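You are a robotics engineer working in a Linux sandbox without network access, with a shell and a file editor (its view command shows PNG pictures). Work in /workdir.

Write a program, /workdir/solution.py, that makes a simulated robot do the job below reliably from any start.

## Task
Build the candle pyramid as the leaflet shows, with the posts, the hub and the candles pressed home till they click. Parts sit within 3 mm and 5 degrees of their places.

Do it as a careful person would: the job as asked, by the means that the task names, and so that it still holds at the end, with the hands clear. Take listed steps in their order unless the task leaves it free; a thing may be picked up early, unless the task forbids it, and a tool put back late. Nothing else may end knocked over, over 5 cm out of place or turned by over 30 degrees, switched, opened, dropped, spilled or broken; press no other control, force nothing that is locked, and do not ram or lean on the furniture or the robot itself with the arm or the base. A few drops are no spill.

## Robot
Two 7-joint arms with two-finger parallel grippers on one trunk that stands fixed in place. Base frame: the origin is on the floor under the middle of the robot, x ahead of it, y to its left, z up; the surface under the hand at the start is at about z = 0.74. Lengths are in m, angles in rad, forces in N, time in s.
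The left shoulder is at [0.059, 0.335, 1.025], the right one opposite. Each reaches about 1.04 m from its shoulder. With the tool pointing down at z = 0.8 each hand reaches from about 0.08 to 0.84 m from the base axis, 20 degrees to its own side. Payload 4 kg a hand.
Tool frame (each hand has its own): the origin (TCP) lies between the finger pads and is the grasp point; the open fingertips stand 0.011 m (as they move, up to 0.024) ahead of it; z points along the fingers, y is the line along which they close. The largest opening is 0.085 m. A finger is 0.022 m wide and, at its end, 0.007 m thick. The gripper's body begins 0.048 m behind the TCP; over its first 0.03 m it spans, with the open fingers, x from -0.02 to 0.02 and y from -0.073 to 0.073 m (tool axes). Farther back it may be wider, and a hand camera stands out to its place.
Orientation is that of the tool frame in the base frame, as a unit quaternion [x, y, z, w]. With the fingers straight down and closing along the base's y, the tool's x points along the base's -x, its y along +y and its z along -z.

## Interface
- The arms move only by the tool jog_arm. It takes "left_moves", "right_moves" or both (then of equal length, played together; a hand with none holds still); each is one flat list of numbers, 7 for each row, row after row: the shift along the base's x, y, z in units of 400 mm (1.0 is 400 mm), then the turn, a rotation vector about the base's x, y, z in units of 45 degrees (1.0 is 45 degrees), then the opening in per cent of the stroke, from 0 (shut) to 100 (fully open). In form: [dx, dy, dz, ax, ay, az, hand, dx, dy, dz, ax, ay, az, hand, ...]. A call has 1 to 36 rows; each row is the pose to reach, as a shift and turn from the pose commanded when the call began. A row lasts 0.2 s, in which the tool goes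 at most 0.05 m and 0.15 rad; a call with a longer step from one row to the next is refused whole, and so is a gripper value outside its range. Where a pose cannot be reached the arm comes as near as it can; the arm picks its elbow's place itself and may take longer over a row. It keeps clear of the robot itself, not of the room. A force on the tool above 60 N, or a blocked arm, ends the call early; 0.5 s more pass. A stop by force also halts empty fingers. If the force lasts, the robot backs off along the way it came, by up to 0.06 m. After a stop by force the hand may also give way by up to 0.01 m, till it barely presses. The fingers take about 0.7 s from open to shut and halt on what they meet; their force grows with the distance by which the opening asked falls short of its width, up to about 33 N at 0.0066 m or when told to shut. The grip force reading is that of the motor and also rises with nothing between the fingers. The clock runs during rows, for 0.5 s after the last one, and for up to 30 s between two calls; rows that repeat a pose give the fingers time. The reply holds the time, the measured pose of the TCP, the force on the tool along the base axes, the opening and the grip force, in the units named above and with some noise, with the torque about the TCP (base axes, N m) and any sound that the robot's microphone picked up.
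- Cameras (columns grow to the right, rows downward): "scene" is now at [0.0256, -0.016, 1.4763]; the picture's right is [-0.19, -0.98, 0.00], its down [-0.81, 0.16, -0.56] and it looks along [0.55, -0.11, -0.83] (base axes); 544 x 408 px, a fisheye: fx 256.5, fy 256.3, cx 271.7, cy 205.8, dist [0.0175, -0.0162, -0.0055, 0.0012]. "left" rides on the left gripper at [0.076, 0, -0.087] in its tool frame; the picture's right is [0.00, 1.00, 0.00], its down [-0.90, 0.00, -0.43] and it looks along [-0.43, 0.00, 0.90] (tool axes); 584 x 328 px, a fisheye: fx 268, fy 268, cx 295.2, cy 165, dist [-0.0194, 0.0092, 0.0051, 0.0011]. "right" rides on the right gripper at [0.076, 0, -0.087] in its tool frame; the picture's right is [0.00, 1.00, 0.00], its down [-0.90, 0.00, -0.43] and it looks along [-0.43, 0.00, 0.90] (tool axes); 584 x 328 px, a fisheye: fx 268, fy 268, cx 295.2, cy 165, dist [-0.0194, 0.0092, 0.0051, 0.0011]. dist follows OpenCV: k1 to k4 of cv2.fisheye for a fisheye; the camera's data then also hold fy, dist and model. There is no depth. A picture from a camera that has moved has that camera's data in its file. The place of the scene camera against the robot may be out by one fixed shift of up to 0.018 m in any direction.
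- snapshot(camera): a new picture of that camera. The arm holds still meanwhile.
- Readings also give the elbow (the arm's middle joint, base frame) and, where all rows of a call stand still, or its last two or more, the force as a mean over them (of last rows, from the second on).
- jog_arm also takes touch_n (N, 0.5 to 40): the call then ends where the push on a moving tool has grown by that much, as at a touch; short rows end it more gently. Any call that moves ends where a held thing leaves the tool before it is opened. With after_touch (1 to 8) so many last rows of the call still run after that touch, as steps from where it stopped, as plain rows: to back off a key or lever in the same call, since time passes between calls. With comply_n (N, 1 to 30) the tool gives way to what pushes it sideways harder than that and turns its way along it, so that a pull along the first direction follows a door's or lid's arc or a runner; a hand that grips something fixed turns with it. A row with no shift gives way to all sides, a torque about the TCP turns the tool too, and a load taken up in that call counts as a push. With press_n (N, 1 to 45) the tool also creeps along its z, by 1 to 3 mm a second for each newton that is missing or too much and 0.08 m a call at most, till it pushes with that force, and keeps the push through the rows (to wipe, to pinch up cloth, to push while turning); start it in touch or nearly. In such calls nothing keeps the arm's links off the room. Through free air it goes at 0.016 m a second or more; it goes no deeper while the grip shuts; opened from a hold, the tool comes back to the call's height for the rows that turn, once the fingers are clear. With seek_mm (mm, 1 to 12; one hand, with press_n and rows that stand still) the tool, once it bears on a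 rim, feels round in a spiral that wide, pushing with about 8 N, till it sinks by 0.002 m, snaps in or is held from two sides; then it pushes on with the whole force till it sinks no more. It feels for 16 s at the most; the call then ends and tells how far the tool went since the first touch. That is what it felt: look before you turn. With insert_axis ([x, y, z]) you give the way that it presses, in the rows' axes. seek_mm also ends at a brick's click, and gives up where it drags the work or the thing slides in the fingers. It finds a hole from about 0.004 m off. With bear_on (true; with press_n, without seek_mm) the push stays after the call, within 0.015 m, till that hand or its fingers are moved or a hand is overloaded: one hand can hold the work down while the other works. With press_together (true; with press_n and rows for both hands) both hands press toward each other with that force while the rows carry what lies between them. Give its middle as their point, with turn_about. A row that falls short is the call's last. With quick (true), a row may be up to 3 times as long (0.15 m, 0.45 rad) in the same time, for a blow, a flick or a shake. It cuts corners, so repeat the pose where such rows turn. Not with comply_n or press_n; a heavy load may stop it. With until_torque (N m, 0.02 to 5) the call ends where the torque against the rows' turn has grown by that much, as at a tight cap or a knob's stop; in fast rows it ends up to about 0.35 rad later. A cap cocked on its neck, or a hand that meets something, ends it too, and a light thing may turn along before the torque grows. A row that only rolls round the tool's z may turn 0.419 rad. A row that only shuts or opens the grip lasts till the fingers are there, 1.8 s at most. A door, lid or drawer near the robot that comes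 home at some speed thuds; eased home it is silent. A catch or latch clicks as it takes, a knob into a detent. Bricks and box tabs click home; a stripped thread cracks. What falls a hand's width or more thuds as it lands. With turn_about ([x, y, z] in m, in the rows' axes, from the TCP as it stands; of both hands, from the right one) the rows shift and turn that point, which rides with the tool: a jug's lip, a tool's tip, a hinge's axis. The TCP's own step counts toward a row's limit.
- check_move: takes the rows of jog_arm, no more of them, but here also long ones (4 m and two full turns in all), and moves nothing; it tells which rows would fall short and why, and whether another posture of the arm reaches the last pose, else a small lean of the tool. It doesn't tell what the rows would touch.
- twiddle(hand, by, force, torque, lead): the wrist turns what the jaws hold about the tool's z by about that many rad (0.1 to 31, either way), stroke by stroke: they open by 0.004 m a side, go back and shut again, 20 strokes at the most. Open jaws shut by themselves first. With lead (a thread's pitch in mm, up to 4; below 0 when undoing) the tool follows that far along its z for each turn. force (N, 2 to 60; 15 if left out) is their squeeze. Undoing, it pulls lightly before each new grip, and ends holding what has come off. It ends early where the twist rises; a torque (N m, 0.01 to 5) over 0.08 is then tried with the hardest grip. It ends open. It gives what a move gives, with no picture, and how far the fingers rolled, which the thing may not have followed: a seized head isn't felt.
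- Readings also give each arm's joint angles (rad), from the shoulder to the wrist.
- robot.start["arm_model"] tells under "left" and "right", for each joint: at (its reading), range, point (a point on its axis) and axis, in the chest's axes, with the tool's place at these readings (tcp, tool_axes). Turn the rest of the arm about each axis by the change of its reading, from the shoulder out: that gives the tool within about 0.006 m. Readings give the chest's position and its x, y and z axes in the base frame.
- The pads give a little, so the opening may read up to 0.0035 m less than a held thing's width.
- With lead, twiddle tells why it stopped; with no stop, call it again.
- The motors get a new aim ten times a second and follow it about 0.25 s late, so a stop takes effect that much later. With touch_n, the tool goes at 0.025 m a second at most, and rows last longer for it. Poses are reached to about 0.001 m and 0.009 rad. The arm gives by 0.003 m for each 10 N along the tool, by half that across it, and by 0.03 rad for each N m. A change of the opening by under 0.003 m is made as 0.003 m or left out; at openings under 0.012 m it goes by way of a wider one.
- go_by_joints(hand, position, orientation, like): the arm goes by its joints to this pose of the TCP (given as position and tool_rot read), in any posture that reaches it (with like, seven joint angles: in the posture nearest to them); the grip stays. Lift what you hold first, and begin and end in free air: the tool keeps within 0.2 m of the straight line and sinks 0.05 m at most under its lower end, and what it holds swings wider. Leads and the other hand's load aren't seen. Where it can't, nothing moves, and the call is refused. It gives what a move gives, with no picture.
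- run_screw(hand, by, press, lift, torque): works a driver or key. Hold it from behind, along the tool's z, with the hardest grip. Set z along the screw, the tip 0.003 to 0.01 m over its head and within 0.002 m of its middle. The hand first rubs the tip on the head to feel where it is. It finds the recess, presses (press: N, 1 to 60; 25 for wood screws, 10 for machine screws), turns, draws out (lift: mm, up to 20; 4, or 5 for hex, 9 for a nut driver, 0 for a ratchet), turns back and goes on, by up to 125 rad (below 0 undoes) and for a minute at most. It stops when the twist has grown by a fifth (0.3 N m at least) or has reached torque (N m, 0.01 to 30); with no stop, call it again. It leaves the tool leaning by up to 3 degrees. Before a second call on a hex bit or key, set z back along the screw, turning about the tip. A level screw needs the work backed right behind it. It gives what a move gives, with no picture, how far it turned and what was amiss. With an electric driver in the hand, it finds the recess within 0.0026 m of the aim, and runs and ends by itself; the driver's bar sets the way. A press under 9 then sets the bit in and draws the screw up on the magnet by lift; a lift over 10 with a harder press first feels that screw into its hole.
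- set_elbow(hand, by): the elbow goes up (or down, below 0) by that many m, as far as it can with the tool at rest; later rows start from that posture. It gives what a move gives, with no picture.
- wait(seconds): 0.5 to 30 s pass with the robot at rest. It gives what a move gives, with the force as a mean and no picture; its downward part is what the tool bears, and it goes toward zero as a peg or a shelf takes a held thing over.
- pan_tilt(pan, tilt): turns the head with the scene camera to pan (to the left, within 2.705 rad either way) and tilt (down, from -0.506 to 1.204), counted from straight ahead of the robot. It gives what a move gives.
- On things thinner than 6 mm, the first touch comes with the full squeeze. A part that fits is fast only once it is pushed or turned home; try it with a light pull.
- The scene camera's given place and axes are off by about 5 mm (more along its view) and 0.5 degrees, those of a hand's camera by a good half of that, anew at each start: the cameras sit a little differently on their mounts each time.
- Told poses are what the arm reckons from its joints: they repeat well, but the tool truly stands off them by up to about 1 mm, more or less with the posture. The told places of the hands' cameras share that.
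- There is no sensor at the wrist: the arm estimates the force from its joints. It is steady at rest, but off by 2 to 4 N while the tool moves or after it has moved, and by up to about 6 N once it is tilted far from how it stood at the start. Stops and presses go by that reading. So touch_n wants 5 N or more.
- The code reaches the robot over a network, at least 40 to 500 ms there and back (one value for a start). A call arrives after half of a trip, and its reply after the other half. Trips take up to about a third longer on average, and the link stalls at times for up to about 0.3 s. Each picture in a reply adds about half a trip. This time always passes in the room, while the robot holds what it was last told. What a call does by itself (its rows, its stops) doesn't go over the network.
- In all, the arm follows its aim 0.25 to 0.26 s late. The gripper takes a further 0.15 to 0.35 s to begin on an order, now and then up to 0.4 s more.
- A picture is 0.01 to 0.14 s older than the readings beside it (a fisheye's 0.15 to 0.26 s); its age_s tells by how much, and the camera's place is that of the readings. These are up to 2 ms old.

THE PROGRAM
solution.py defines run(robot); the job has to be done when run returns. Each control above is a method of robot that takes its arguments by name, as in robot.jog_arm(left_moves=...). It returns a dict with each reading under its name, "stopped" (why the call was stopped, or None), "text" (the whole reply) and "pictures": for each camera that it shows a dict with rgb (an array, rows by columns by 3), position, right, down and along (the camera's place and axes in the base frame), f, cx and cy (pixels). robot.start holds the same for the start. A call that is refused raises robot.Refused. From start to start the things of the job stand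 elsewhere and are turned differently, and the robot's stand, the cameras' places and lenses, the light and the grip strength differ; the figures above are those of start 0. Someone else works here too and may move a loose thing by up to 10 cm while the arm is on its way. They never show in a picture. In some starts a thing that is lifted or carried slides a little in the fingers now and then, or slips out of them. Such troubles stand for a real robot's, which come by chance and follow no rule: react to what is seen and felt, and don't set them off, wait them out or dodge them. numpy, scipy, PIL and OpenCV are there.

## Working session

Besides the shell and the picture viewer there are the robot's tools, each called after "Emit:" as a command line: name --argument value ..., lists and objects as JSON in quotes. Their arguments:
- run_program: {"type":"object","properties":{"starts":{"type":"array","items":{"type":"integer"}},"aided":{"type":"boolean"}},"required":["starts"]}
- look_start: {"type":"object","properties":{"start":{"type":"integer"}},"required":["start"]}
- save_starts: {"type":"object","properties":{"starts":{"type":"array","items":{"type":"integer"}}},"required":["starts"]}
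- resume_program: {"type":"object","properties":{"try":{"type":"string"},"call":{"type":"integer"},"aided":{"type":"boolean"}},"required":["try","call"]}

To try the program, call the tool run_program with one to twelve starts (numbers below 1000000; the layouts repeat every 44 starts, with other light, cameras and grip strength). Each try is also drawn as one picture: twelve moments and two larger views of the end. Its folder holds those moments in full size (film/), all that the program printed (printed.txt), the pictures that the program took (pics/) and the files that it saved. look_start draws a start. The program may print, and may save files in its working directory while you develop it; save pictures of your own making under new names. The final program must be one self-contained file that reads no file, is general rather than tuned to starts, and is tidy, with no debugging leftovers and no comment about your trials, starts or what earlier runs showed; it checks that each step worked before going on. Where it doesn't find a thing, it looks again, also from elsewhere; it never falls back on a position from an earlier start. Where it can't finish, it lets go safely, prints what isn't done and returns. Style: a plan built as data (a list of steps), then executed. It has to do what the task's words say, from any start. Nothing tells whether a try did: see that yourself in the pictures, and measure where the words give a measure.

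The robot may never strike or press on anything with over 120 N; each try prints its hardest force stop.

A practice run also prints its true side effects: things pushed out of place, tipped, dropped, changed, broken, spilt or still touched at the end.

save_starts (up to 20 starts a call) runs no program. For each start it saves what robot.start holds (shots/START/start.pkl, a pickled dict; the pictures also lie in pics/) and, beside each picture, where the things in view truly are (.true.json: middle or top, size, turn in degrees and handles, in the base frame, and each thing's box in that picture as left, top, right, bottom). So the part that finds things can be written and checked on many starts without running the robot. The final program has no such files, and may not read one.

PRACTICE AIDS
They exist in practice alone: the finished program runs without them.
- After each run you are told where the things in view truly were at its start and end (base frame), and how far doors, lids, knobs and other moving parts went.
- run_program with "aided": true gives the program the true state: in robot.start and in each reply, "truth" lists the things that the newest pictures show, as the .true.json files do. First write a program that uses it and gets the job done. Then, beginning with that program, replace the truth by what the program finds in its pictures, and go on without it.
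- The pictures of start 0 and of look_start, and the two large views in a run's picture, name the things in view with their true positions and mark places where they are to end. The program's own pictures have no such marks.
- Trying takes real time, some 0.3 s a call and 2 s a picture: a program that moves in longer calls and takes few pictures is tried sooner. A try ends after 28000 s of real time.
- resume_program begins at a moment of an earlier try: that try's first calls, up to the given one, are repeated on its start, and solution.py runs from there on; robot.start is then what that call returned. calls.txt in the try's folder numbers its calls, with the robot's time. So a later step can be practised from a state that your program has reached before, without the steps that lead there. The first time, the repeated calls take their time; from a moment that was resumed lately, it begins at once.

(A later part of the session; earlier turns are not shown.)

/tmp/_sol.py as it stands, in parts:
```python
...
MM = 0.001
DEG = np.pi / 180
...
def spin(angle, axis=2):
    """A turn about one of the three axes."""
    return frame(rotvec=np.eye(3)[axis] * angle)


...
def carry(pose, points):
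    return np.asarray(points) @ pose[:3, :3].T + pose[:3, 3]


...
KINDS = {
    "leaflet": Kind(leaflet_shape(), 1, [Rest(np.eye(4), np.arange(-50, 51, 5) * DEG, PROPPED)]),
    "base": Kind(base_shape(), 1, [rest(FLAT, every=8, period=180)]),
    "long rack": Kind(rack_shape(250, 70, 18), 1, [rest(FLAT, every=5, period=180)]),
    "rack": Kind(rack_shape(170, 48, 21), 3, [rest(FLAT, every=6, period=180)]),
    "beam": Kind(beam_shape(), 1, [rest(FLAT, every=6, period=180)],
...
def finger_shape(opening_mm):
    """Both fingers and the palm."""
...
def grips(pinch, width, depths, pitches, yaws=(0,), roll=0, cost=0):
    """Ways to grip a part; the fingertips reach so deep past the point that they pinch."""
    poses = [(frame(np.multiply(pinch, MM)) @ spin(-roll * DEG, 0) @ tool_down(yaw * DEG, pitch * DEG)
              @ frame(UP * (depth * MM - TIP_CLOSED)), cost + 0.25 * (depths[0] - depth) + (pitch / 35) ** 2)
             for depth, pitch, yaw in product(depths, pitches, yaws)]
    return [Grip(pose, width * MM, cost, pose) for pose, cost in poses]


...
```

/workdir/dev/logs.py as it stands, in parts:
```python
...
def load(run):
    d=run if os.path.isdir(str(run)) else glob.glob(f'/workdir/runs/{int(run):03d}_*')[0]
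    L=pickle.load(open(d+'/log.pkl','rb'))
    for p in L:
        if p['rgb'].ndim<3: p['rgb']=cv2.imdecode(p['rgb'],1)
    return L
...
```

Emit:
run_program --starts '[4,5]' --aided true

```text
start 4: the program ran to its end; ended at 2084 s after 791 calls; force stops 0; side effects: none; picture: runs/016_start4/film.png
truly, at the start (base frame, m): pyramid base middle [0.533, 0.008, 0.759], turned -97.0 degrees; stage spindle middle [0.765, 0.242, 0.841], turned 36.0 degrees; snowman middle [0.404, 0.334, 0.771], turned -74.0 degrees; fir tree middle [0.565, 0.472, 0.77], turned -80.0 degrees; fir tree middle [0.34, 0.151, 0.77], turned -45.0 degrees; cross beam middle [0.369, 0.016, 0.746], turned -81.0 degrees; wooden vane middle [0.401, -0.165, 0.764], turned -3.0 degrees; wooden vane middle [0.398, -0.225, 0.764], turned -3.0 degrees; wooden vane middle [0.395, -0.285, 0.764], turned -3.0 degrees; wooden vane middle [0.658, -0.233, 0.747], turned -128.0 degrees; wooden vane middle [0.514, -0.388, 0.747], turned -144.0 degrees; wooden vane middle [0.541, -0.171, 0.753], turned 89.0 degrees; turned post middle [0.602, 0.396, 0.827], turned -91.0 degrees; turned post middle [0.601, 0.341, 0.827], turned -91.0 degrees; vane hub middle [0.466, 0.184, 0.758], turned -99.0 degrees; red candle middle [0.46, 0.425, 0.781], turned -88.0 degrees
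truly, at the end (base frame, m): pyramid base middle [0.533, 0.008, 0.759], turned -97.0 degrees; stage spindle middle [0.533, 0.007, 0.849], turned -106.0 degrees; snowman middle [0.54, -0.023, 0.805], turned -28.0 degrees; fir tree middle [0.556, 0.028, 0.804], turned -142.0 degrees; fir tree middle [0.504, 0.016, 0.804], turned -166.0 degrees; cross beam middle [0.533, 0.007, 0.905], turned -97.0 degrees; wooden vane middle [0.571, 0.063, 0.957], turned 57.0 degrees; wooden vane middle [0.501, 0.068, 0.957], turned 117.0 degrees; wooden vane middle [0.494, -0.052, 0.956], turned -123.0 degrees; wooden vane middle [0.563, -0.056, 0.956], turned -63.0 degrees; wooden vane middle [0.463, 0.01, 0.956], turned 177.0 degrees; wooden vane middle [0.602, 0.002, 0.957], turned -3.0 degrees; turned post middle [0.542, 0.075, 0.834], turned 141.0 degrees; turned post middle [0.525, -0.06, 0.834], turned -159.0 degrees; vane hub middle [0.532, 0.006, 0.956], turned 177.0 degrees; red candle middle [0.477, 0.061, 0.803], turned 19.0 degrees

start 5: the program ran to its end; ended at 3868 s after 1371 calls; force stops 0; side effects: none; picture: runs/016_start5/film.png
truly, at the start (base frame, m): pyramid base middle [0.628, -0.135, 0.759], turned -96.0 degrees; stage spindle middle [0.765, 0.163, 0.841], turned 18.0 degrees; snowman middle [0.448, -0.241, 0.771], turned -110.0 degrees; fir tree middle [0.448, 0.191, 0.77], turned 64.0 degrees; fir tree middle [0.448, 0.036, 0.77], turned -138.0 degrees; cross beam middle [0.435, -0.096, 0.746], turned -114.0 degrees; wooden vane middle [0.483, -0.538, 0.747], turned -13.0 degrees; wooden vane middle [0.489, -0.375, 0.764], turned 0.0 degrees; wooden vane middle [0.613, -0.558, 0.747], turned -21.0 degrees; wooden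 vane middle [0.618, -0.308, 0.751], turned -40.0 degrees; wooden vane middle [0.739, -0.316, 0.747], turned -113.0 degrees; wooden vane middle [0.709, -0.458, 0.747], turned -121.0 degrees; turned post middle [0.656, 0.219, 0.827], turned -92.0 degrees; turned post middle [0.654, 0.164, 0.827], turned -92.0 degrees; vane hub middle [0.527, 0.053, 0.758], turned -83.0 degrees; red candle middle [0.536, 0.285, 0.781], turned -84.0 degrees
truly, at the end (base frame, m): pyramid base middle [0.628, -0.135, 0.759], turned -96.0 degrees; stage spindle middle [0.627, -0.136, 0.849], turned -126.0 degrees; snowman middle [0.625, -0.165, 0.805], turned 153.0 degrees; fir tree middle [0.656, -0.123, 0.805], turned -107.0 degrees; fir tree middle [0.603, -0.117, 0.804], turned -114.0 degrees; cross beam middle [0.627, -0.135, 0.905], turned 84.0 degrees; wooden vane middle [0.689, -0.109, 0.958], turned 24.0 degrees; wooden vane middle [0.618, -0.206, 0.956], turned -96.0 degrees; wooden vane middle [0.633, -0.068, 0.957], turned 84.0 degrees; wooden vane middle [0.57, -0.095, 0.956], turned 143.0 degrees; wooden vane middle [0.562, -0.164, 0.955], turned -156.0 degrees; wooden vane middle [0.681, -0.178, 0.957], turned -36.0 degrees; turned post middle [0.636, -0.067, 0.834], turned -84.0 degrees; turned post middle [0.621, -0.202, 0.834], turned -8.0 degrees; vane hub middle [0.626, -0.137, 0.956], turned 84.0 degrees; red candle middle [0.571, -0.082, 0.803], turned 8.0 degrees
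Stopped: no hand gets at the tree
Not in place: tree, tree, snowman, vane, vane, vane, vane, vane
```

```bash
cd /workdir/runs; grep -E "TROUBLE|DOUBT|SECOND|UNSEATED|SITS|TURN|DETOUR|locate|FINAL|CHECK" 016_start4/notes.txt | cut -c1-190
```

```text
[302] CHECK spindle [ 0.  0. -0.][ 0. -0. -0.] sup 0.76 0.39 994
[368] CHECK tree [0.9 0.5 0. ][-0.2 -0.5 -0. ] sup 0.71 0.56 198
[432] CHECK tree [-0.2  0.  -0.3][0.6 0.6 0. ] sup 0.76 0.60 204
[539] CHECK snowman [-0.  -0.5 -0.6][-0.3 -0.3  0. ] sup 0.82 0.57 237
[615] CHECK post [-0.7 -0.5  0.2][-0.2  0.4 -0. ] sup 0.74 0.47 352
[690] CHECK post [ 0.2 -0.1  0.6][-0.   0.2 -0. ] sup 0.80 0.60 343
[765] CHECK beam [0.3 0.5 0.3][-0.2 -0.9 -0.2] sup 0.87 0.62 290
[861] CHECK candle [-1.  -1.3  0.4][-1.   1.1 -0. ] sup 0.79 0.67 147
[914] DOUBT candle [9.8 3.  2.5][  3.2 -10.9  -0.1] sup 0.74 0.37 73
[929] SECOND candle [-0.4  0.2  0.4][ 0.2 -0.1 -0. ] sup 0.64 0.21 76
[948] DOUBT candle [11.3  3.1 -8.2][  3.5 -12.7  -0.1] sup 0.70 0.45 81
[963] SECOND candle [-0.4  0.1  0.8][ 0.6 -0.9 -0.1] sup 0.63 0.27 77
[976] DOUBT candle [10.1  2.8  2.9][  3.2 -10.9   0.1] sup 0.81 0.44 64
[993] SECOND candle [-0.2 -0.4  0.6][ 0.  -0.7  0. ] sup 0.67 0.29 65
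[1031] CHECK candle [ 0.   0.2 -0.1][0.1 0.1 0. ] sup 0.80 0.53 149
[1101] CHECK candle [ 0.  -0.3  0.2][-0.1  0.2  0. ] sup 0.83 0.64 136
[1172] CHECK candle [ 1.4 -0.7 -0.7][-0.5 -1.   0. ] sup 0.85 0.66 138
[1256] CHECK hub [-0. -0. -0.][-0.2  0.1 -0. ] sup 0.80 0.67 524
[1338] CHECK vane [0.3 0.2 0.8][-2.9 -2.  -0. ] sup 0.88 0.75 311
[1416] CHECK vane [-0.2 -0.3  0.6][ 3.4 -0.9  0.1] sup 0.85 0.60 339
[1509] CHECK vane [-0.2  0.2  0.8][ 1.3 -3.5 -0.1] sup 0.84 0.60 323
[1586] CHECK vane [ 0.3 -0.2  0.3][3.4 1.6 0.5] sup 0.84 0.70 301
[1586] TURN 1.11 vane -60.00
[1712] CHECK vane [ 0.5 -0.4  0.3][4.3 0.7 0.7] sup 0.86 0.69 305
[1712] DETOUR 5.54 right 11.80 [ 540.8 -211.9  752.6][89.3  3.3 10.2] [364.5 153.8 752.8][ 30.   3. -20.]
[1875] CHECK vane [ 0.3 -0.7  0.4][-0.5  4.3 -0.3] sup 0.85 0.63 338
[1915] CHECK spindle [-0.5 -0.4  0.5][-0.4  0.6  0. ] sup 0.66 0.42 590
[1915] CHECK snowman [-0.7 -0.4 -2.6][ 1.8  0.7 -0. ] sup 0.49 0.00 134
[1915] UNSEATED snowman
[1915] CHECK tree [-0.6 -1.  -4.3][-0.7 -0.9  0. ] sup 0.52 0.39 149
[1915] CHECK tree [0.  0.  3.4][ 1.3  0.2 -0. ] sup 0.44 0.00 273
[1915] UNSEATED tree
[1915] CHECK post [ 0.4  0.  -1.9][-0.7 -0.3  0. ] sup 0.73 0.59 304
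[1915] CHECK post [-1.2 -0.4 -0.6][-0.2  0.4  0. ] sup 0.79 0.64 381
[1915] CHECK beam [-1.4  0.3 -0.2][-0.2 -0.4  0. ] sup 0.81 0.40 243
[1915] CHECK candle [ 0.2 -0.8 -1. ][-1.4  0.  -0. ] sup 0.80 0.56 234
[1915] CHECK candle [-1.2 -0.  -0.4][-0.2  1.  -0. ] sup 0.87 0.59 118
[1915] CHECK candle [-0.8  0.3  1.4][ 1.   0.5 -0. ] sup 0.78 0.61 173
[1915] CHECK candle [ 1.2  1.1 -0.8][ 0.4 -0.6  0. ] sup 0.72 0.55 274
[1915] CHECK hub [-0.2 -0.1  0. ][-0.   0.2  0. ] sup 0.71 0.45 176
[1915] CHECK vane [-0.1 -0.   0.2][ 1.9 -2.9 -0.8] sup 0.81 0.64 396
[1915] CHECK vane [ 0.8  0.2 -0. ][ 0.2  1.9 -0.5] sup 0.82 0.49 156
[1915] CHECK vane [0.7 0.  0.6][-2.   0.7 -0.2] sup 0.79 0.59 316
[1915] CHECK vane [ 0.   0.7 -0.2][ 1.2 -3.3 -0.2] sup 0.81 0.62 270
[1915] CHECK vane [-0.2 -0.1  0.3][ 2.9  1.  -0.2] sup 0.81 0.62 147
[1915] CHECK vane [0.2 0.3 0.4][-1.5 -3.7 -0.7] sup 0.83 0.65 217
[1915] FINAL base:759/0 beam:905/0 candle:803/0 hub:956/1 post:834/0 post:834/0 snowman:805/1 spindle:849/1 tree:804/1 tree:804/1 vane:956/3 vane:956/4 vane:956/4 vane:957/2 vane:957/3 vane:
[2034] SITS tree [-0.6  0.3 -0.6][  0.7  -1.  -43.9]
[2034] SITS snowman [-0.3 -0.1 -1.8][ 0.9 -2.4 76.6]
[2076] CHECK spindle [ 0.2  0.1 -0.4][ 0.1 -0.1  0.9] sup 0.70 0.45 811
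[2076] CHECK snowman [-0.2  0.5  1.3][-1.1  3.4  0.1] sup 0.71 0.28 308
[2076] CHECK tree [ 0.8 -1.4  0. ][-1.5  0.3  0. ] sup 0.56 0.40 240
[2076] CHECK tree [ 1.5 -0.3 -0. ][-2.1 -1.2 -0.1] sup 0.54 0.36 221
[2076] CHECK post [ 0.2  0.7 -0.2][-0.5 -0.3  0. ] sup 0.73 0.61 385
[2076] CHECK post [-1.4  0.  -0.3][-0.2  0.4  0. ] sup 0.78 0.69 275
[2076] CHECK beam [-1.5  0.3 -0.6][0.3 1.1 0.1] sup 0.79 0.39 225
[2076] CHECK candle [-0.4 -0.3 -1.6][0.5 0.3 0. ] sup 0.80 0.64 178
[2076] CHECK candle [ 0.5 -1.  -3. ][0.2 0.3 0. ] sup 0.82 0.60 148
[2076] CHECK candle [-0.4 -1.3 -0.8][-1.4  0.3 -0. ] sup 0.87 0.61 93
[2076] CHECK candle [ 0.8 -0.9  0.7][-0.7 -0.6 -0. ] sup 0.79 0.50 149
[2076] CHECK hub [-0.1 -0.2  0.2][-0.6  0.5  0. ] sup 0.68 0.34 210
[2076] CHECK vane [-0.1 -0.2  0.4][ 0.7 -1.3 -0. ] sup 0.85 0.68 188
[2076] CHECK vane [0.1 0.9 1. ][0.2 3.  0.6] sup 0.82 0.57 278
[2076] CHECK vane [ 0.  -0.1  0.2][-3.   0.9  1.1] sup 0.79 0.57 307
[2076] CHECK vane [-0.3  0.2  0.4][ 0.1 -2.6  1. ] sup 0.81 0.56 240
[2076] CHECK vane [-0.   0.3  0.4][2.3 1.8 0.8] sup 0.81 0.53 202
[2076] CHECK vane [-0.9  0.3  0.2][-2.2 -0.8 -0.1] sup 0.73 0.47 209
[2076] FINAL base:759/0 beam:905/0 candle:803/0 hub:956/1 post:834/0 post:834/0 snowman:805/1 spindle:849/1 tree:804/1 tree:804/1 vane:956/3 vane:956/4 vane:956/4 vane:957/2 vane:957/3 vane:
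```

```bash
cd /workdir/runs && grep -E "TROUBLE|DOUBT|SECOND|UNSEATED|SITS|TURN|DETOUR|locate|FINAL|CHECK|track" 016_start5/notes.txt | cut -c1-170 | head -130
```

```text
[82] locate leaflet 1 []
[82] locate post 2 [(1.0, 0), (0.84, 0)]
[192] locate post 2 [(0.97, 0), (0.77, 0)]
[462] track spindle [ 0.   0.2 -0.2][0.2 0.3 0.2] sup 0.71 0.44 955
[462] CHECK spindle [ 0.  0. -0.][-0. -0.  0.] sup 0.71 0.44 955
[544] track spindle [-0.   0.3  0. ][ 2.8 -0.2  0.3] sup 0.75 0.46 690
[544] CHECK tree [-0.2  0.6 -0.5][-0.4 -0.3 -0. ] sup 0.75 0.55 205
[637] track spindle [ 0.1 -0.6  0.2][-1.6 -3.1 -1.1] sup 0.67 0.38 611
[637] CHECK tree [-0.2  0.3 -0.1][0.4 1.  0. ] sup 0.70 0.49 209
[637] TURN 0.63 spindle 90.00
[684] track spindle [-0.   0.   0.5][1.2 0.1 1.8] sup 0.79 0.50 791
[743] track spindle [-0.  -0.5  0.2][-2.  -0.2 -1.1] sup 0.71 0.50 563
[743] CHECK snowman [-1.1 -0.9 -0.4][-0.2  0.  -0. ] sup 0.76 0.49 243
[826] CHECK post [-0.  -0.1  0. ][-0.1  0.4 -0. ] sup 0.76 0.53 344
[921] CHECK post [ 0.1 -0.6  0.5][-0.3  0.3 -0. ] sup 0.84 0.53 380
[1013] CHECK beam [-0.7 -0.4  1.1][ 0.   1.1 -0.1] sup 0.86 0.56 327
[1030] track spindle [-0.  -0.3  0.4][-0.2 -0.1 -0.5] sup 0.74 0.46 526
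[1132] CHECK candle [-0.1  0.1 -1.8][ 0.2 -0.1  0. ] sup 0.76 0.51 144
[1240] CHECK candle [ 0.5 -0.8  1.1][-1.  -0.3  0. ] sup 0.83 0.62 150
[1323] CHECK candle [-0.2  0.1  1.5][0.2 1.  0. ] sup 0.83 0.61 143
[1398] CHECK candle [ 0.8 -0.2  0.3][-0.4 -0.1 -0. ] sup 0.83 0.64 137
[1473] track spindle [ 0.1 -0.3  0.1][-1.  -0.8 -0.4] sup 0.84 0.46 344
[1473] track hub [ 2.4 -3.3 -0.7][0.9 1.  0.2] sup 0.85 0.70 538
[1473] CHECK hub [-0.  0. -0.][0.1 0.1 0. ] sup 0.85 0.70 538
[1545] track hub [0.6 1.5 0.4][-0.8  0.   0.1] sup 0.82 0.64 426
[1545] CHECK vane [-0.1 -0.2  1.3][-2.7 -2.1  0.1] sup 0.84 0.53 307
[1613] track hub [-1.5 -0.5 -0.1][-0.4 -0.5  0.6] sup 0.79 0.55 295
[1613] CHECK vane [-0.2 -0.   0.3][ 3.2 -1.7 -0.1] sup 0.84 0.67 319
[1698] track hub [-0.7 -2.  -0. ][0.7 0.8 0.5] sup 0.82 0.63 308
[1698] CHECK vane [-0.1 -0.2  0.6][4.8 0.8 0.3] sup 0.82 0.65 315
[1698] DETOUR 5.89 right 16.70 [ 727.8 -422.9  754. ][-120.3   11.3  -29.7] [470.1  36.1 752.8][-120.    3.  -20.]
[1724] DETOUR 5.84 right 16.70 [ 728.7 -423.1  752.7][-120.8   10.3  -30.3] [470.1  36.1 752.8][-120.    3.  -20.]
[1780] DETOUR 4.39 right 11.80 [476.5  35.9 746.3][-121.9   -5.7  -76.2] [469.8 161.3 755.6][-120.    3.  -32.]
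[1836] DETOUR 4.99 right 11.80 [476.3 159.9 746.1][-125.    -5.6  -75.8] [469.8  36.3 759.4][-120.    3.  -32.]
[1874] DETOUR 4.99 right 11.80 [477.  159.7 746.8][-125.    -5.5  -75.9] [469.8  36.3 759.4][-120.    3.  -32.]
[1928] DETOUR 4.40 right 11.80 [481.6  28.7 746.5][-128.7   -5.7  -76.3] [469.8 161.3 755.6][-120.    3.  -32.]
[1984] DETOUR 4.84 right 11.80 [473.9 161.2 746. ][-120.    -5.7  -75.8] [408.7  -0.9 755.6][ -0.   3. -32.]
[2022] DETOUR 4.85 right 11.80 [474.9 160.9 746.7][-120.2   -5.6  -76. ] [408.7  -0.9 755.6][  0.   3. -32.]
[2081] DETOUR 4.93 right 11.80 [405.3   8.4 746.8][ -6.9  -5.5 -76.1] [449.1 141.3 759.4][-90.   3. -32.]
[2242] track hub [-1.   0.4  0.2][0.6 0.1 0.2] sup 0.80 0.59 308
[2242] CHECK vane [-0.   0.2  0.6][ 1.3 -3.3 -0.1] sup 0.87 0.67 308
[2242] DETOUR 6.64 right 16.70 [ 753.9 -279.2  752.8][-113.2   10.2  -30.6] [486.1 -20.1 752.8][150.   3. -20.]
[2325] TURN 1.13 vane 60.00
[2381] track hub [ 0.5 -1.  -0.7][ 1.1  0.6 -1.4] sup 0.78 0.54 320
[2439] DOUBT vane [-0. -0.  2.][-9.2 -4.   0.2] sup 0.73 0.43 53
[2455] SECOND vane [-0.2 -0.1  0.1][-0.2  0.7  0.2] sup 0.69 0.35 44
[2491] track hub [-0.6  0.2 -0.1][ 1.1  0.7 -0.4] sup 0.69 0.33 195
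[2491] CHECK vane [0.1 0.1 0.4][-2.5 -2.   0.2] sup 0.83 0.66 290
[2491] DETOUR 15.53 right 2.00 [ 585.  -284.2  746.7][-40.   -5.5 -76. ] [484.9  22.1 759. ][-150.    3.  -77.]
[2530] DOUBT vane [-5.4  7.5 10.8][ 3.9 -9.5  8.3] sup 0.72 0.43 92
[2544] SECOND vane [-1.   0.1  0.1][ 0.5 -0.7  1.1] sup 0.60 0.39 58
[2583] DETOUR 4.42 right 11.80 [486.1  22.  746.5][-150.5   -5.6  -75.7] [469.8 136.3 755.6][-120.    3.  -32.]
[2642] DETOUR 5.22 left 11.80 [474.7 134.7 746.2][-120.6   -5.5  -76.1] [485.3 421.5 755.3][-150.    3.  -32.]
[2690] TURN 1.14 vane 90.00
[2758] track hub [ 0.8  0.6 -0.3][ 0.4  0.7 -0.1] sup 0.73 0.43 266
[2857] track hub [-0.6  0.3 -0.5][ 0.5  0.3 -0.1] sup 0.73 0.38 164
[2857] CHECK vane [-0.1  0.2  1.2][-1.8 -2.2  0.3] sup 0.84 0.72 331
[2886] track spindle [-0.2  0.7  1.2][ 1.2  0.5 58.5] sup 0.66 0.43 786
[2886] CHECK spindle [-0.1  0.1  0.6][ 0.1 -0.1  1.2] sup 0.67 0.43 771
[2886] CHECK snowman [-0.8 -0.6 -2.6][-1.4  3.4  0.1] sup 0.41 0.01 345
[2886] UNSEATED snowman
[2886] CHECK tree [ 0.6  2.  -1.2][-1.2  0.1 -0. ] sup 0.28 0.00 178
[2886] UNSEATED tree
[2886] CHECK tree [ 2.  -1.5 -0.5][-1.4  1.5 -0. ] sup 0.46 0.00 276
[2886] UNSEATED tree
[2886] CHECK post [-1.   0.3 -2.1][ 0.1  0.4 -0. ] sup 0.76 0.57 227
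[2886] CHECK post [-0.6 -0.1 -0.6][ 0.4 -0.   0. ] sup 0.82 0.67 388
[2886] CHECK beam [-1.8 -0.6 -0.2][-0.1  0.2  0.2] sup 0.80 0.51 195
[2886] CHECK candle [0.5 0.1 0.2][ 0.7 -0.9  0. ] sup 0.85 0.64 213
[2886] CHECK candle [ 0.  -0.6 -0.5][-0.4 -0.   0. ] sup 0.85 0.69 108
[2886] CHECK candle [ 0.3 -0.3 -0.1][-0.3  0.2  0. ] sup 0.90 0.75 212
[2886] CHECK candle [ 0.4 -0.8  0.3][-0.5 -0.6 -0. ] sup 0.81 0.59 201
[2886] track hub [-5.5  3.4 -1. ][-0.8 -1.3 -0.1] sup 0.67 0.36 203
[2886] CHECK hub [-0.  -0.2  0. ][-0.7 -0.7 -0. ] sup 0.70 0.38 200
[2886] CHECK vane [-0.8 -0.2  0.8][-4.  -1.6  2.2] sup 0.88 0.70 400
[2886] CHECK vane [-0.7  1.1  1.1][-0.6  2.2  1.5] sup 0.81 0.54 238
[2886] CHECK vane [-1.4 -0.5  0.1][-2.2 -2.2  2.1] sup 0.89 0.61 163
[2886] CHECK vane [ 0.8 -0.3  2.6][ 2.3 -0.8  1.9] sup 0.83 0.61 204
[2886] CHECK vane [-0.2 -0.7  0.8][ 1.2 -3.1  1.8] sup 0.84 0.54 442
[2886] CHECK vane [0.2 0.4 2.1][0.5 2.4 2.1] sup 0.81 0.64 358
[2886] FINAL base:759/0 beam:905/0 candle:803/0 hub:956/1 post:834/0 post:834/0 snowman:805/1 spindle:849/1 tree:804/1 tree:805/1 vane:955/4 vane:956/3 vane:956/4 vane:95
[3013] TROUBLE no hand gets at the tree
[3054] track spindle [-0.1 -0.1  0.1][-0.   0.2  0.9] sup 0.65 0.42 823
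[3054] CHECK spindle [-0.  -0.2  0.3][-0.1 -0.   1.3] sup 0.63 0.41 832
[3054] CHECK post [-0.3  0.5 -3.6][ 0.2 -0.2 -0. ] sup 0.74 0.63 202
[3054] CHECK post [-0.5 -0.2  0.1][ 0.2 -0.1  0. ] sup 0.77 0.59 417
[3054] CHECK beam [-1.9 -0.7 -0.3][-0.   0.3  0.1] sup 0.85 0.52 208
[3054] CHECK candle [ 0.1 -0.8  0.5][ 0.8 -1.1  0. ] sup 0.83 0.61 221
[3054] CHECK candle [-0.2 -1.2 -0.8][-1.1  0.2 -0. ] sup 0.85 0.73 100
[3054] CHECK candle [ 0.3 -0.4 -0.5][-0.6  0.3  0. ] sup 0.88 0.72 229
[3054] CHECK candle [ 0.2 -0.7 -1.1][-0.6 -0.3 -0. ] sup 0.84 0.63 197
[3054] track hub [-0.7 -0.  -0.3][-0.1 -0.5 -0. ] sup 0.77 0.40 204
[3054] CHECK hub [ 0. -0. -0.][-0.1 -0.1 -0. ] sup 0.76 0.40 204
[3054] CHECK vane [-0.3 -0.1  0.9][-3.8 -1.1  1.2] sup 0.80 0.65 398
[3054] CHECK vane [-0.4  0.7  1. ][-1.   2.1  0.6] sup 0.81 0.54 244
[3054] CHECK vane [-0.4 -0.4 -0. ][-2.  -2.4  1.2] sup 0.83 0.60 156
[3054] CHECK vane [ 0.6 -0.7  2.5][ 2.3 -1.3  0.9] sup 0.83 0.62 204
[3054] CHECK vane [-0.1 -0.3  1.1][ 1.7 -3.   1. ] sup 0.83 0.52 445
[3054] CHECK vane [-0.2 -0.1  1.7][0.4 2.5 1.4] sup 0.78 0.61 360
[3107] TROUBLE no hand gets at the tree
[3145] track spindle [-0.1  0.1 -0.1][  0.4   0.3 -56.1] sup 0.66 0.41 924
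[3145] CHECK spindle [-0.2 -0.   1.5][ 0.   0.1 -0.8] sup 0.65 0.40 923
[3145] CHECK post [-0.7 -0.1 -1.1][-0.2 -0.2  0. ] sup 0.78 0.66 348
[3145] CHECK post [-0.4 -0.3  0.2][ 0.2 -0.  -0. ] sup 0.80 0.64 432
[3145] CHECK beam [-1.9 -0.4 -0.3][-0.   0.1  0.3] sup 0.78 0.46 210
[3145] CHECK candle [ 0.1 -0.5 -1.3][ 0.1 -0.2 -0. ] sup 0.89 0.74 210
[3145] CHECK candle [-0.2  0.4 -1.4][ 0.3  0.5 -0. ] sup 0.83 0.75 209
[3145] CHECK candle [-0.1 -0.3 -1.7][-0.4  0.5  0. ] sup 0.88 0.72 278
[3145] CHECK candle [ 0.1 -0.6 -1.3][-0.1  0.1 -0. ] sup 0.81 0.61 267
[3145] track hub [ 0.  -1.2  0.3][ 0.2  0.7 -0. ] sup 0.75 0.48 158
[3145] CHECK hub [-0.1 -0.1 -0.1][-0.   0.2  0. ] sup 0.75 0.47 158
[3145] CHECK vane [ 1.6 -0.5  0.5][ 0.9 -0.6 -0.4] sup 0.78 0.52 55
[3145] CHECK vane [-1.3 -2.9  3.4][ 1.6  4.3 -1.1] sup 0.70 0.48 246
[3145] UNSEATED vane
[3145] CHECK vane [2.2 1.2 0.7][-4.4 -1.5 -2.7] sup 0.78 0.61 275
[3145] CHECK vane [-0.6  1.4  0.4][ 1.8 -2.4 -2.8] sup 0.87 0.69 237
[3145] CHECK vane [0.9 0.9 0.2][-2.3 -3.1 -2.9] sup 0.81 0.59 263
[3145] CHECK vane [-1.   0.9  1. ][ 3.4  1.  -2.5] sup 0.79 0.56 197
[3236] TROUBLE no hand gets at the tree
[3277] track spindle [ 0.2  0.1 -0.7][ 0.1  0.1 -1.4] sup 0.66 0.38 777
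[3277] CHECK spindle [ 0.1 -0.  -0.2][-0.  -0.  -0.4] sup 0.66 0.37 773
[3277] CHECK post [-1.2  0.5 -0.9][0.1 0.1 0. ] sup 0.77 0.63 225
[3277] CHECK post [-0.2 -0.7 -0.2][-0.1 -0.   0. ] sup 0.79 0.66 312
[3277] CHECK beam [-1.7 -0.5 -0.1][-0.3  0.1  0.2] sup 0.82 0.46 188
[3277] CHECK candle [ 0.2 -0.1 -1.1][ 0.2  0.  -0. ] sup 0.80 0.62 218
[3277] CHECK candle [ 0.6 -0.2 -1.5][-0.6 -0.6 -0. ] sup 0.87 0.79 140
[3277] CHECK candle [ 0.9  0.4 -0.2][ 0.4 -0.9  0. ] sup 0.83 0.70 213
[3277] CHECK candle [ 0.3 -1.1  0.2][-0.4  0.2 -0. ] sup 0.85 0.64 202
[3277] track hub [-0.4 -0.5  0.5][-0.4  0.3 -0.7] sup 0.72 0.42 212
[3277] CHECK hub [-0.1 -0.1  0.1][-0.4  0.2 -0.3] sup 0.72 0.41 211
```

```bash
cd /workdir/dev && cat logs.py | head -30; python3 - <<'E'
import pickle,numpy as np
for r in ('016_start4','016_start5'):
    V=pickle.load(open(f'../runs/{r}/log.pkl','rb')); last=None
    for i,v in enumerate(V):
        T={t['name']:t for t in v['truth'] or []}
        if 'stage spindle' in T and 'vane hub' in T and T['vane hub']['centre'][2]>.9:
            B=dict(v.get('bodies',[]))
            h=lambda P:round(np.degrees(np.arctan2(P[1,0],P[0,0])))
            x=(T['stage spindle']['yaw'],T['vane hub']['yaw'])
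            if x!=last: print(r,i,v['tag'],x,'est',h(B['spindle']),h(B['hub']))
            last=x
E
grep -A14 -E "^\[(1724|1780|2081)\] DETOUR" ../runs/016_start5/notes.txt | head -0; awk '/^\[1780\] DETOUR/,/^\[1836\] DETOUR/' ../runs/016_start5/notes.txt | cut -c1-150
```

```text
from lib import *
import glob
def shape_of(name,cache={}):
    if name not in cache:
        f=globals().get(name.replace(' ','_')+'_shape'); cache[name]=(KINDS[name].shape if 'KINDS' in globals() and name in KINDS else f() if f and name!='rack' else None)
    return cache[name]
def load(run):
    d=run if os.path.isdir(str(run)) else glob.glob(f'/workdir/runs/{int(run):03d}_*')[0]
    L=pickle.load(open(d+'/log.pkl','rb'))
    for p in L:
        if p['rgb'].ndim<3: p['rgb']=cv2.imdecode(p['rgb'],1)
    return L
class H:
    def __init__(s,m): s.mount_error=m
def view_of(p,hand=None):
    v=View(p,hand or H(p.get('mount',np.eye(4))),[Body('f',finger_shape(round(p['opening']/MM)),p['tool'])]); v.pic=p; return v
def bodies_of(p): return [Body(n,shape_of(n),P) for n,P in p.get('bodies',[]) if shape_of(n)]
if __name__=='__main__':
    # logs.py run scale idx[:name|:full] ...
    L=load(sys.argv[1]); ims=[]
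    if len(sys.argv)==2: print([(i,p['hand'][0],p['tag']) for i,p in enumerate(L)]); sys.exit()
    for a in sys.argv[3:]:
        i,*n=a.split(':'); p=L[int(i)]; v=view_of(p); B=bodies_of(p); sc=float(sys.argv[2])
        if n and n[0]=='raw': box=[int(x) for x in n[1].split(',')] if len(n)>1 else (0,0,584,328); im=cv2.resize(p['rgb'][box[1]:box[3],box[0]:box[2],::-1],None,fx=sc,fy=sc,interpolation=cv2.INTER_CUBIC)
        else: im=draw(v,[b for b in B if not n or n[0]=='all' or b.name in n[0].split(',')],B,scale=sc,box=[int(x) for x in n[1].split(',')] if len(n)>1 else None if n else (0,0,584,328))
        cv2.putText(im,f"{i} {p['tag']}",(3,12),0,0.45,(0,255,255),1); ims.append(im)
    sheet(ims,'/workdir/v/a.png',1760)
016_start4 130 held hub (-45.0, -119.0) est -164 1
016_start4 132 host spindle (-45.0, -122.0) est -167 -2
016_start4 151  (-46.0, -122.0) est -166 -2
016_start4 160  (-45.0, -122.0) est -166 -3
016_start4 169  (-46.0, -122.0) est -166 -2
016_start4 172  (-106.0, 178.0) est -166 -63
016_start4 195  (-106.0, 177.0) est -166 -63
016_start5 153 held hub (85.0, -67.0) est 83 -7
016_start5 155 host spindle (85.0, -65.0) est 85 -5
016_start5 183  (86.0, -65.0) est 84 -6
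016_start5 239  (144.0, -7.0) est 84 55
016_start5 270  (-126.0, 83.0) est 84 144
016_start5 282  (-126.0, 84.0) est 84 143
[1780] DETOUR 4.39 right 11.80 [476.5  35.9 746.3][-121.9   -5.7  -76.2] [469.8 161.3 755.6][-120.    3.  -32.]
[1791]    mv r 24 [409.6 -14.4 824.8] err [0.  0.5 0. ][0.2 0.3 0.3] w 34.60 F [-0.8  0.9 -1.4] q [1.1 0.7 0.3 1.7 0.  0.8 0.1]  
[1793]    mv r 7 [461.8  34.8 824.1] err [ 0.7 -0.3  0.3][-0.1 -0.2 -0.5] w 34.60 F [-0.8  1.4 -1.8] q [1.  0.8 0.3 1.4 0.1 1.  0.1]  
[1793] pre vane [ 0.2 -0.6  0.1][ 0.   0.  -0.1] sup 0.80 0.60 220
[1793] TRUTH vane [ 0.6  1.4 -0. ] yaw -122.00 -122 tilt 77 76.33
[1794]    mv r 3 [463.2  31.3 809.1] err [-0.4 -0.  -0.3][-0.1 -0.1  0.1] w 34.60 F [-0.3  1.9 -1.2] q [1.  0.8 0.3 1.4 0.1 0.9 0.2]  
[1797]    mv r 10 [469.5  23.3 770.7] err [-0.1  0.3 -0.1][-0.1 -0.1  0.1] w 34.60 F [ 0.4  2.1 -2. ] q [1.  0.9 0.3 1.5 0.1 0.9 0.2] {'touch_n': 9} 
[1799]    mv r 2 [469.5  23.3 770.7] err [0. 0. 0.][0. 0. 0.] w 12.20 F [ 0.5  2.1 -2. ] q [1.  0.9 0.3 1.5 0.1 0.9 0.2]  
[1799] closed vane 12.20 of 11.80
[1800]    mv r 6 [469.6  22.8 803.1] err [ 0.1 -0.5  0.4][-0. -0.  0.] w 12.20 F [ 0.3  1.1 -2.5] q [1.  0.8 0.3 1.4 0.1 0.9 0.2]  
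[1804]    mv r 14 [447.7 154.8 803.1] err [-0.1  0.6 -0.2][0.2 0.1 0.3] w 12.20 F [-0.3  4.2 -3.5] q [ 1.6  1.3  0.7  1.1  0.4  1.1 -0.5]  
[1804] held vane [0.4 0.5 0.4][0.1 0.1 0.2] sup 0.78 0.52 124
[1804] TRUTH vane [-0.6  0.9  0. ] yaw -120.00 -119 tilt 33 32.49
[1806]    mv r 3 [447.7 153.9 803. ] err [0.3 0.1 0.1][0.4 0.4 0.1] w 12.20 F [-0.4  4.2 -3.7] q [ 1.6  1.3  0.7  1.1  0.4  1.1 -0.5]  
[1809]    mv r 13 [447.7 153.8 770.8] err [ 0.3  0.  -0.1][-0.2 -0.6 -0.2] w 12.20 F [-0.3  4.  -4. ] q [ 1.6  1.3  0.7  1.1  0.4  1.1 -0.5] {'touch_n
[1810]    mv r 2 [447.7 153.8 771. ] err [0.  0.  0.2][0. 0. 0.] w 19.50 F [-0.2  4.1 -3.9] q [ 1.6  1.3  0.7  1.1  0.4  1.1 -0.5]  
[1812]    mv r 5 [416.9 170.3 791.7] err [-0.8  0.1 -0. ][ 0.   0.1 -0. ] w 19.80 F [ 0.1  3.4 -3.6] q [ 1.6  1.3  0.7  1.   0.4  1.2 -0.5]  
[1818]    mv r 24 [ 355.4 -494.3 1075.3] err [ 0.  -0.  -0.4][0.  0.2 0.2] w 19.50 F [-0.5  2.5 -1.7] q [ 1.4 -0.7  1.1  1.8  0.7  1.6  1.6]  
[1820]    mv r 6 [ 360.5 -560.5 1100.3] err [ 0.5 -0.5  0.3][-0.2 -0.  -0.3] w 19.50 F [ 0.   1.8 -0.6] q [ 1.5 -0.8  1.2  1.5  0.8  1.8  1.9]  
[1825]    mv l 19 [424.6 115.3 846. ] err [-0.1 -0.3 -0.1][ 0.1 -0.1  0.3] w 21.80 F [-2.7 -0.4  0.8] q [ 0.5  0.5 -0.2  2.   0.4  0.6  1.8]  
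[1830]    mv l 23 [464.3 101.6 846.4] err [0.2 0.3 0.3][-0.4 -0.1 -0.2] w 21.80 F [-3.8 -0.9 -1. ] q [ 0.7  0.7  0.2  1.6 -0.1  1.   0.6]  
[1836]    mv l 23 [471.6 142.8 845.7] err [ 0.3  0.3 -0.4][ 0.3  0.2 -0.1] w 21.80 F [-3.5  0.5 -0.2] q [ 0.7  0.7  0.6  1.7 -0.6  1.  -0.6]  
[1836] examine vane ('[ 5.9 -1.2 -9.6][16.9 41.9 -5.5]', 76, 0.79, 0.58)
[1836] TRUTH vane [0.8 0.7 0.4] yaw -125.00 -125 tilt 77 75.83
[1836] PLAN vane
[1836] DETOUR 4.99 right 11.80 [476.3 159.9 746.1][-125.    -5.6  -75.8] [469.8  36.3 759.4][-120.    3.  -32.]
```

```bash
cd /workdir/dev && cat > t40.py <<'E'
from lib import *
sh=KINDS['vane'].shape; C=sh.corners
for com in ([31,0,5.0],[26,0,4.8],[38,0,5.3]):
    com=np.array(com)*MM; out=[]
    for r in list(range(-90,1,5))+[10,20,30,40,50,60,75,90]:
        best=min((( (T:=spin(p*DEG,1)@spin(r*DEG,0))[2,:3]@com-(C@T[2,:3]).min())*1000,p) for p in np.arange(-15,20,.25))
        out.append(f"{r}:{best[0]:.2f}/{best[1]:.0f}")
    print(' '.join(out))
for laid,p in ((-30,11),(-34,8.5),(-38,6.5),(-42,4.5)):
  for rel in (4,6,8):
    res=[]
    for d in (4,2,0,-2):
        b=[]
        for g in grips((16.5,0,5.9),11.8,[d],(0,7,-7,15,-15),(0,),-90):
            T=spin(p*DEG,1)@spin(laid*DEG,0); f=carry(T@g.pose,finger_shape(round(11.8+rel)).corners)[:,2].min()-carry(T,C)[:,2].min(); b.append(f*1000)
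        res.append(np.round(b,1))
    print(laid,rel,*res)
E
python3 t40.py
```

```text
-90:11.01/-8 -85:10.91/-7 -80:10.65/-6 -75:10.58/-5 -70:10.84/-3 -65:11.04/-2 -60:11.06/0 -55:11.27/2 -50:11.41/4 -45:11.43/6 -40:11.45/8 -35:11.45/10 -30:11.49/11 -25:12.27/11 -20:13.05/10 -15:13.78/9 -10:14.47/8 -5:15.16/7 0:15.62/6 10:16.75/4 20:17.41/2 30:17.44/-0 40:17.04/-2 50:16.14/-4 60:14.83/-6 75:12.46/-8 90:11.01/-8
-90:10.32/-8 -85:10.26/-7 -80:10.07/-6 -75:10.09/-5 -70:10.49/-3 -65:10.82/-2 -60:11.01/0 -55:11.37/2 -50:11.68/4 -45:11.86/6 -40:12.02/8 -35:12.15/10 -30:12.27/11 -25:13.02/11 -20:13.73/10 -15:14.39/9 -10:15.00/8 -5:15.58/7 0:15.94/6 10:16.90/4 20:17.40/2 30:17.25/-0 40:16.69/-2 50:15.64/-4 60:14.21/-6 75:11.70/-8 90:10.32/-8
-90:11.99/-8 -85:11.82/-7 -80:11.46/-6 -75:11.26/-5 -70:11.34/-3 -65:11.33/-1 -60:11.15/0 -55:11.14/2 -50:11.06/4 -45:10.85/6 -40:10.67/8 -35:10.47/10 -30:10.41/11 -25:11.23/11 -20:12.11/10 -15:12.94/9 -10:13.76/8 -5:14.57/7 0:15.18/6 10:16.55/4 20:17.45/2 30:17.73/-0 40:17.54/-2 50:16.85/-4 60:15.71/-6 75:13.55/-8 90:11.99/-8
-30 4 [ -6.4  -4.5  -8.6  -2.6 -11.3] [ -5.4  -3.4  -7.7  -1.5 -10.5] [-4.4 -2.4 -6.7 -0.5 -9.6] [-3.5 -1.4 -5.8  0.6 -8.8]
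-30 6 [ -7.2  -5.3  -9.4  -3.4 -12.2] [ -6.2  -4.3  -8.5  -2.3 -11.3] [ -5.3  -3.2  -7.6  -1.3 -10.5] [-4.3 -2.2 -6.6 -0.2 -9.6]
-30 8 [ -8.   -6.1 -10.2  -4.2 -13. ] [ -7.1  -5.1  -9.3  -3.1 -12.1] [ -6.1  -4.   -8.4  -2.1 -11.3] [ -5.1  -3.   -7.4  -1.1 -10.4]
-34 4 [-1.8 -0.9 -3.8 -0.  -6.5] [-0.6  0.2 -2.7  1.1 -5.5] [ 0.5  1.3 -1.6  2.3 -4.5] [ 1.6  2.5 -0.6  3.4 -3.5]
-34 6 [-2.5 -1.7 -4.5 -0.8 -7.3] [-1.4 -0.6 -3.5  0.3 -6.3] [-0.3  0.6 -2.4  1.5 -5.3] [ 0.8  1.7 -1.4  2.6 -4.3]
-34 8 [-3.3 -2.5 -5.3 -1.6 -8.1] [-2.2 -1.4 -4.3 -0.4 -7.1] [-1.1 -0.2 -3.2  0.7 -6.1] [ 0.   0.9 -2.1  1.8 -5.1]
-38 4 [-0.8  0.  -1.5 -0.1 -2.3] [ 0.4  1.2 -0.3  1.1 -1.2] [ 1.7  2.5  0.8  2.4 -0.1] [2.9 3.7 2.  3.6 1.1]
-38 6 [-1.5 -0.7 -2.3 -0.9 -3.1] [-0.3  0.5 -1.1  0.4 -1.9] [ 0.9  1.7  0.1  1.6 -0.8] [2.1 3.  1.3 2.9 0.3]
-38 8 [-2.3 -1.5 -3.  -1.6 -3.8] [-1.  -0.2 -1.8 -0.4 -2.7] [ 0.2  1.  -0.6  0.9 -1.6] [ 1.4  2.3  0.6  2.1 -0.4]
-42 4 [-0.2  0.6 -1.  -0.4 -1.9] [ 1.1  2.   0.3  1.  -0.6] [2.5 3.3 1.6 2.3 0.6] [3.8 4.7 2.9 3.6 1.9]
-42 6 [-0.9 -0.1 -1.7 -1.1 -2.6] [ 0.5  1.3 -0.4  0.3 -1.3] [ 1.8  2.6  0.9  1.6 -0.1] [3.1 4.  2.2 2.9 1.2]
-42 8 [-1.6 -0.8 -2.4 -1.8 -3.3] [-0.2  0.6 -1.1 -0.4 -2. ] [ 1.1  1.9  0.2  0.9 -0.8] [2.4 3.3 1.5 2.2 0.5]
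```

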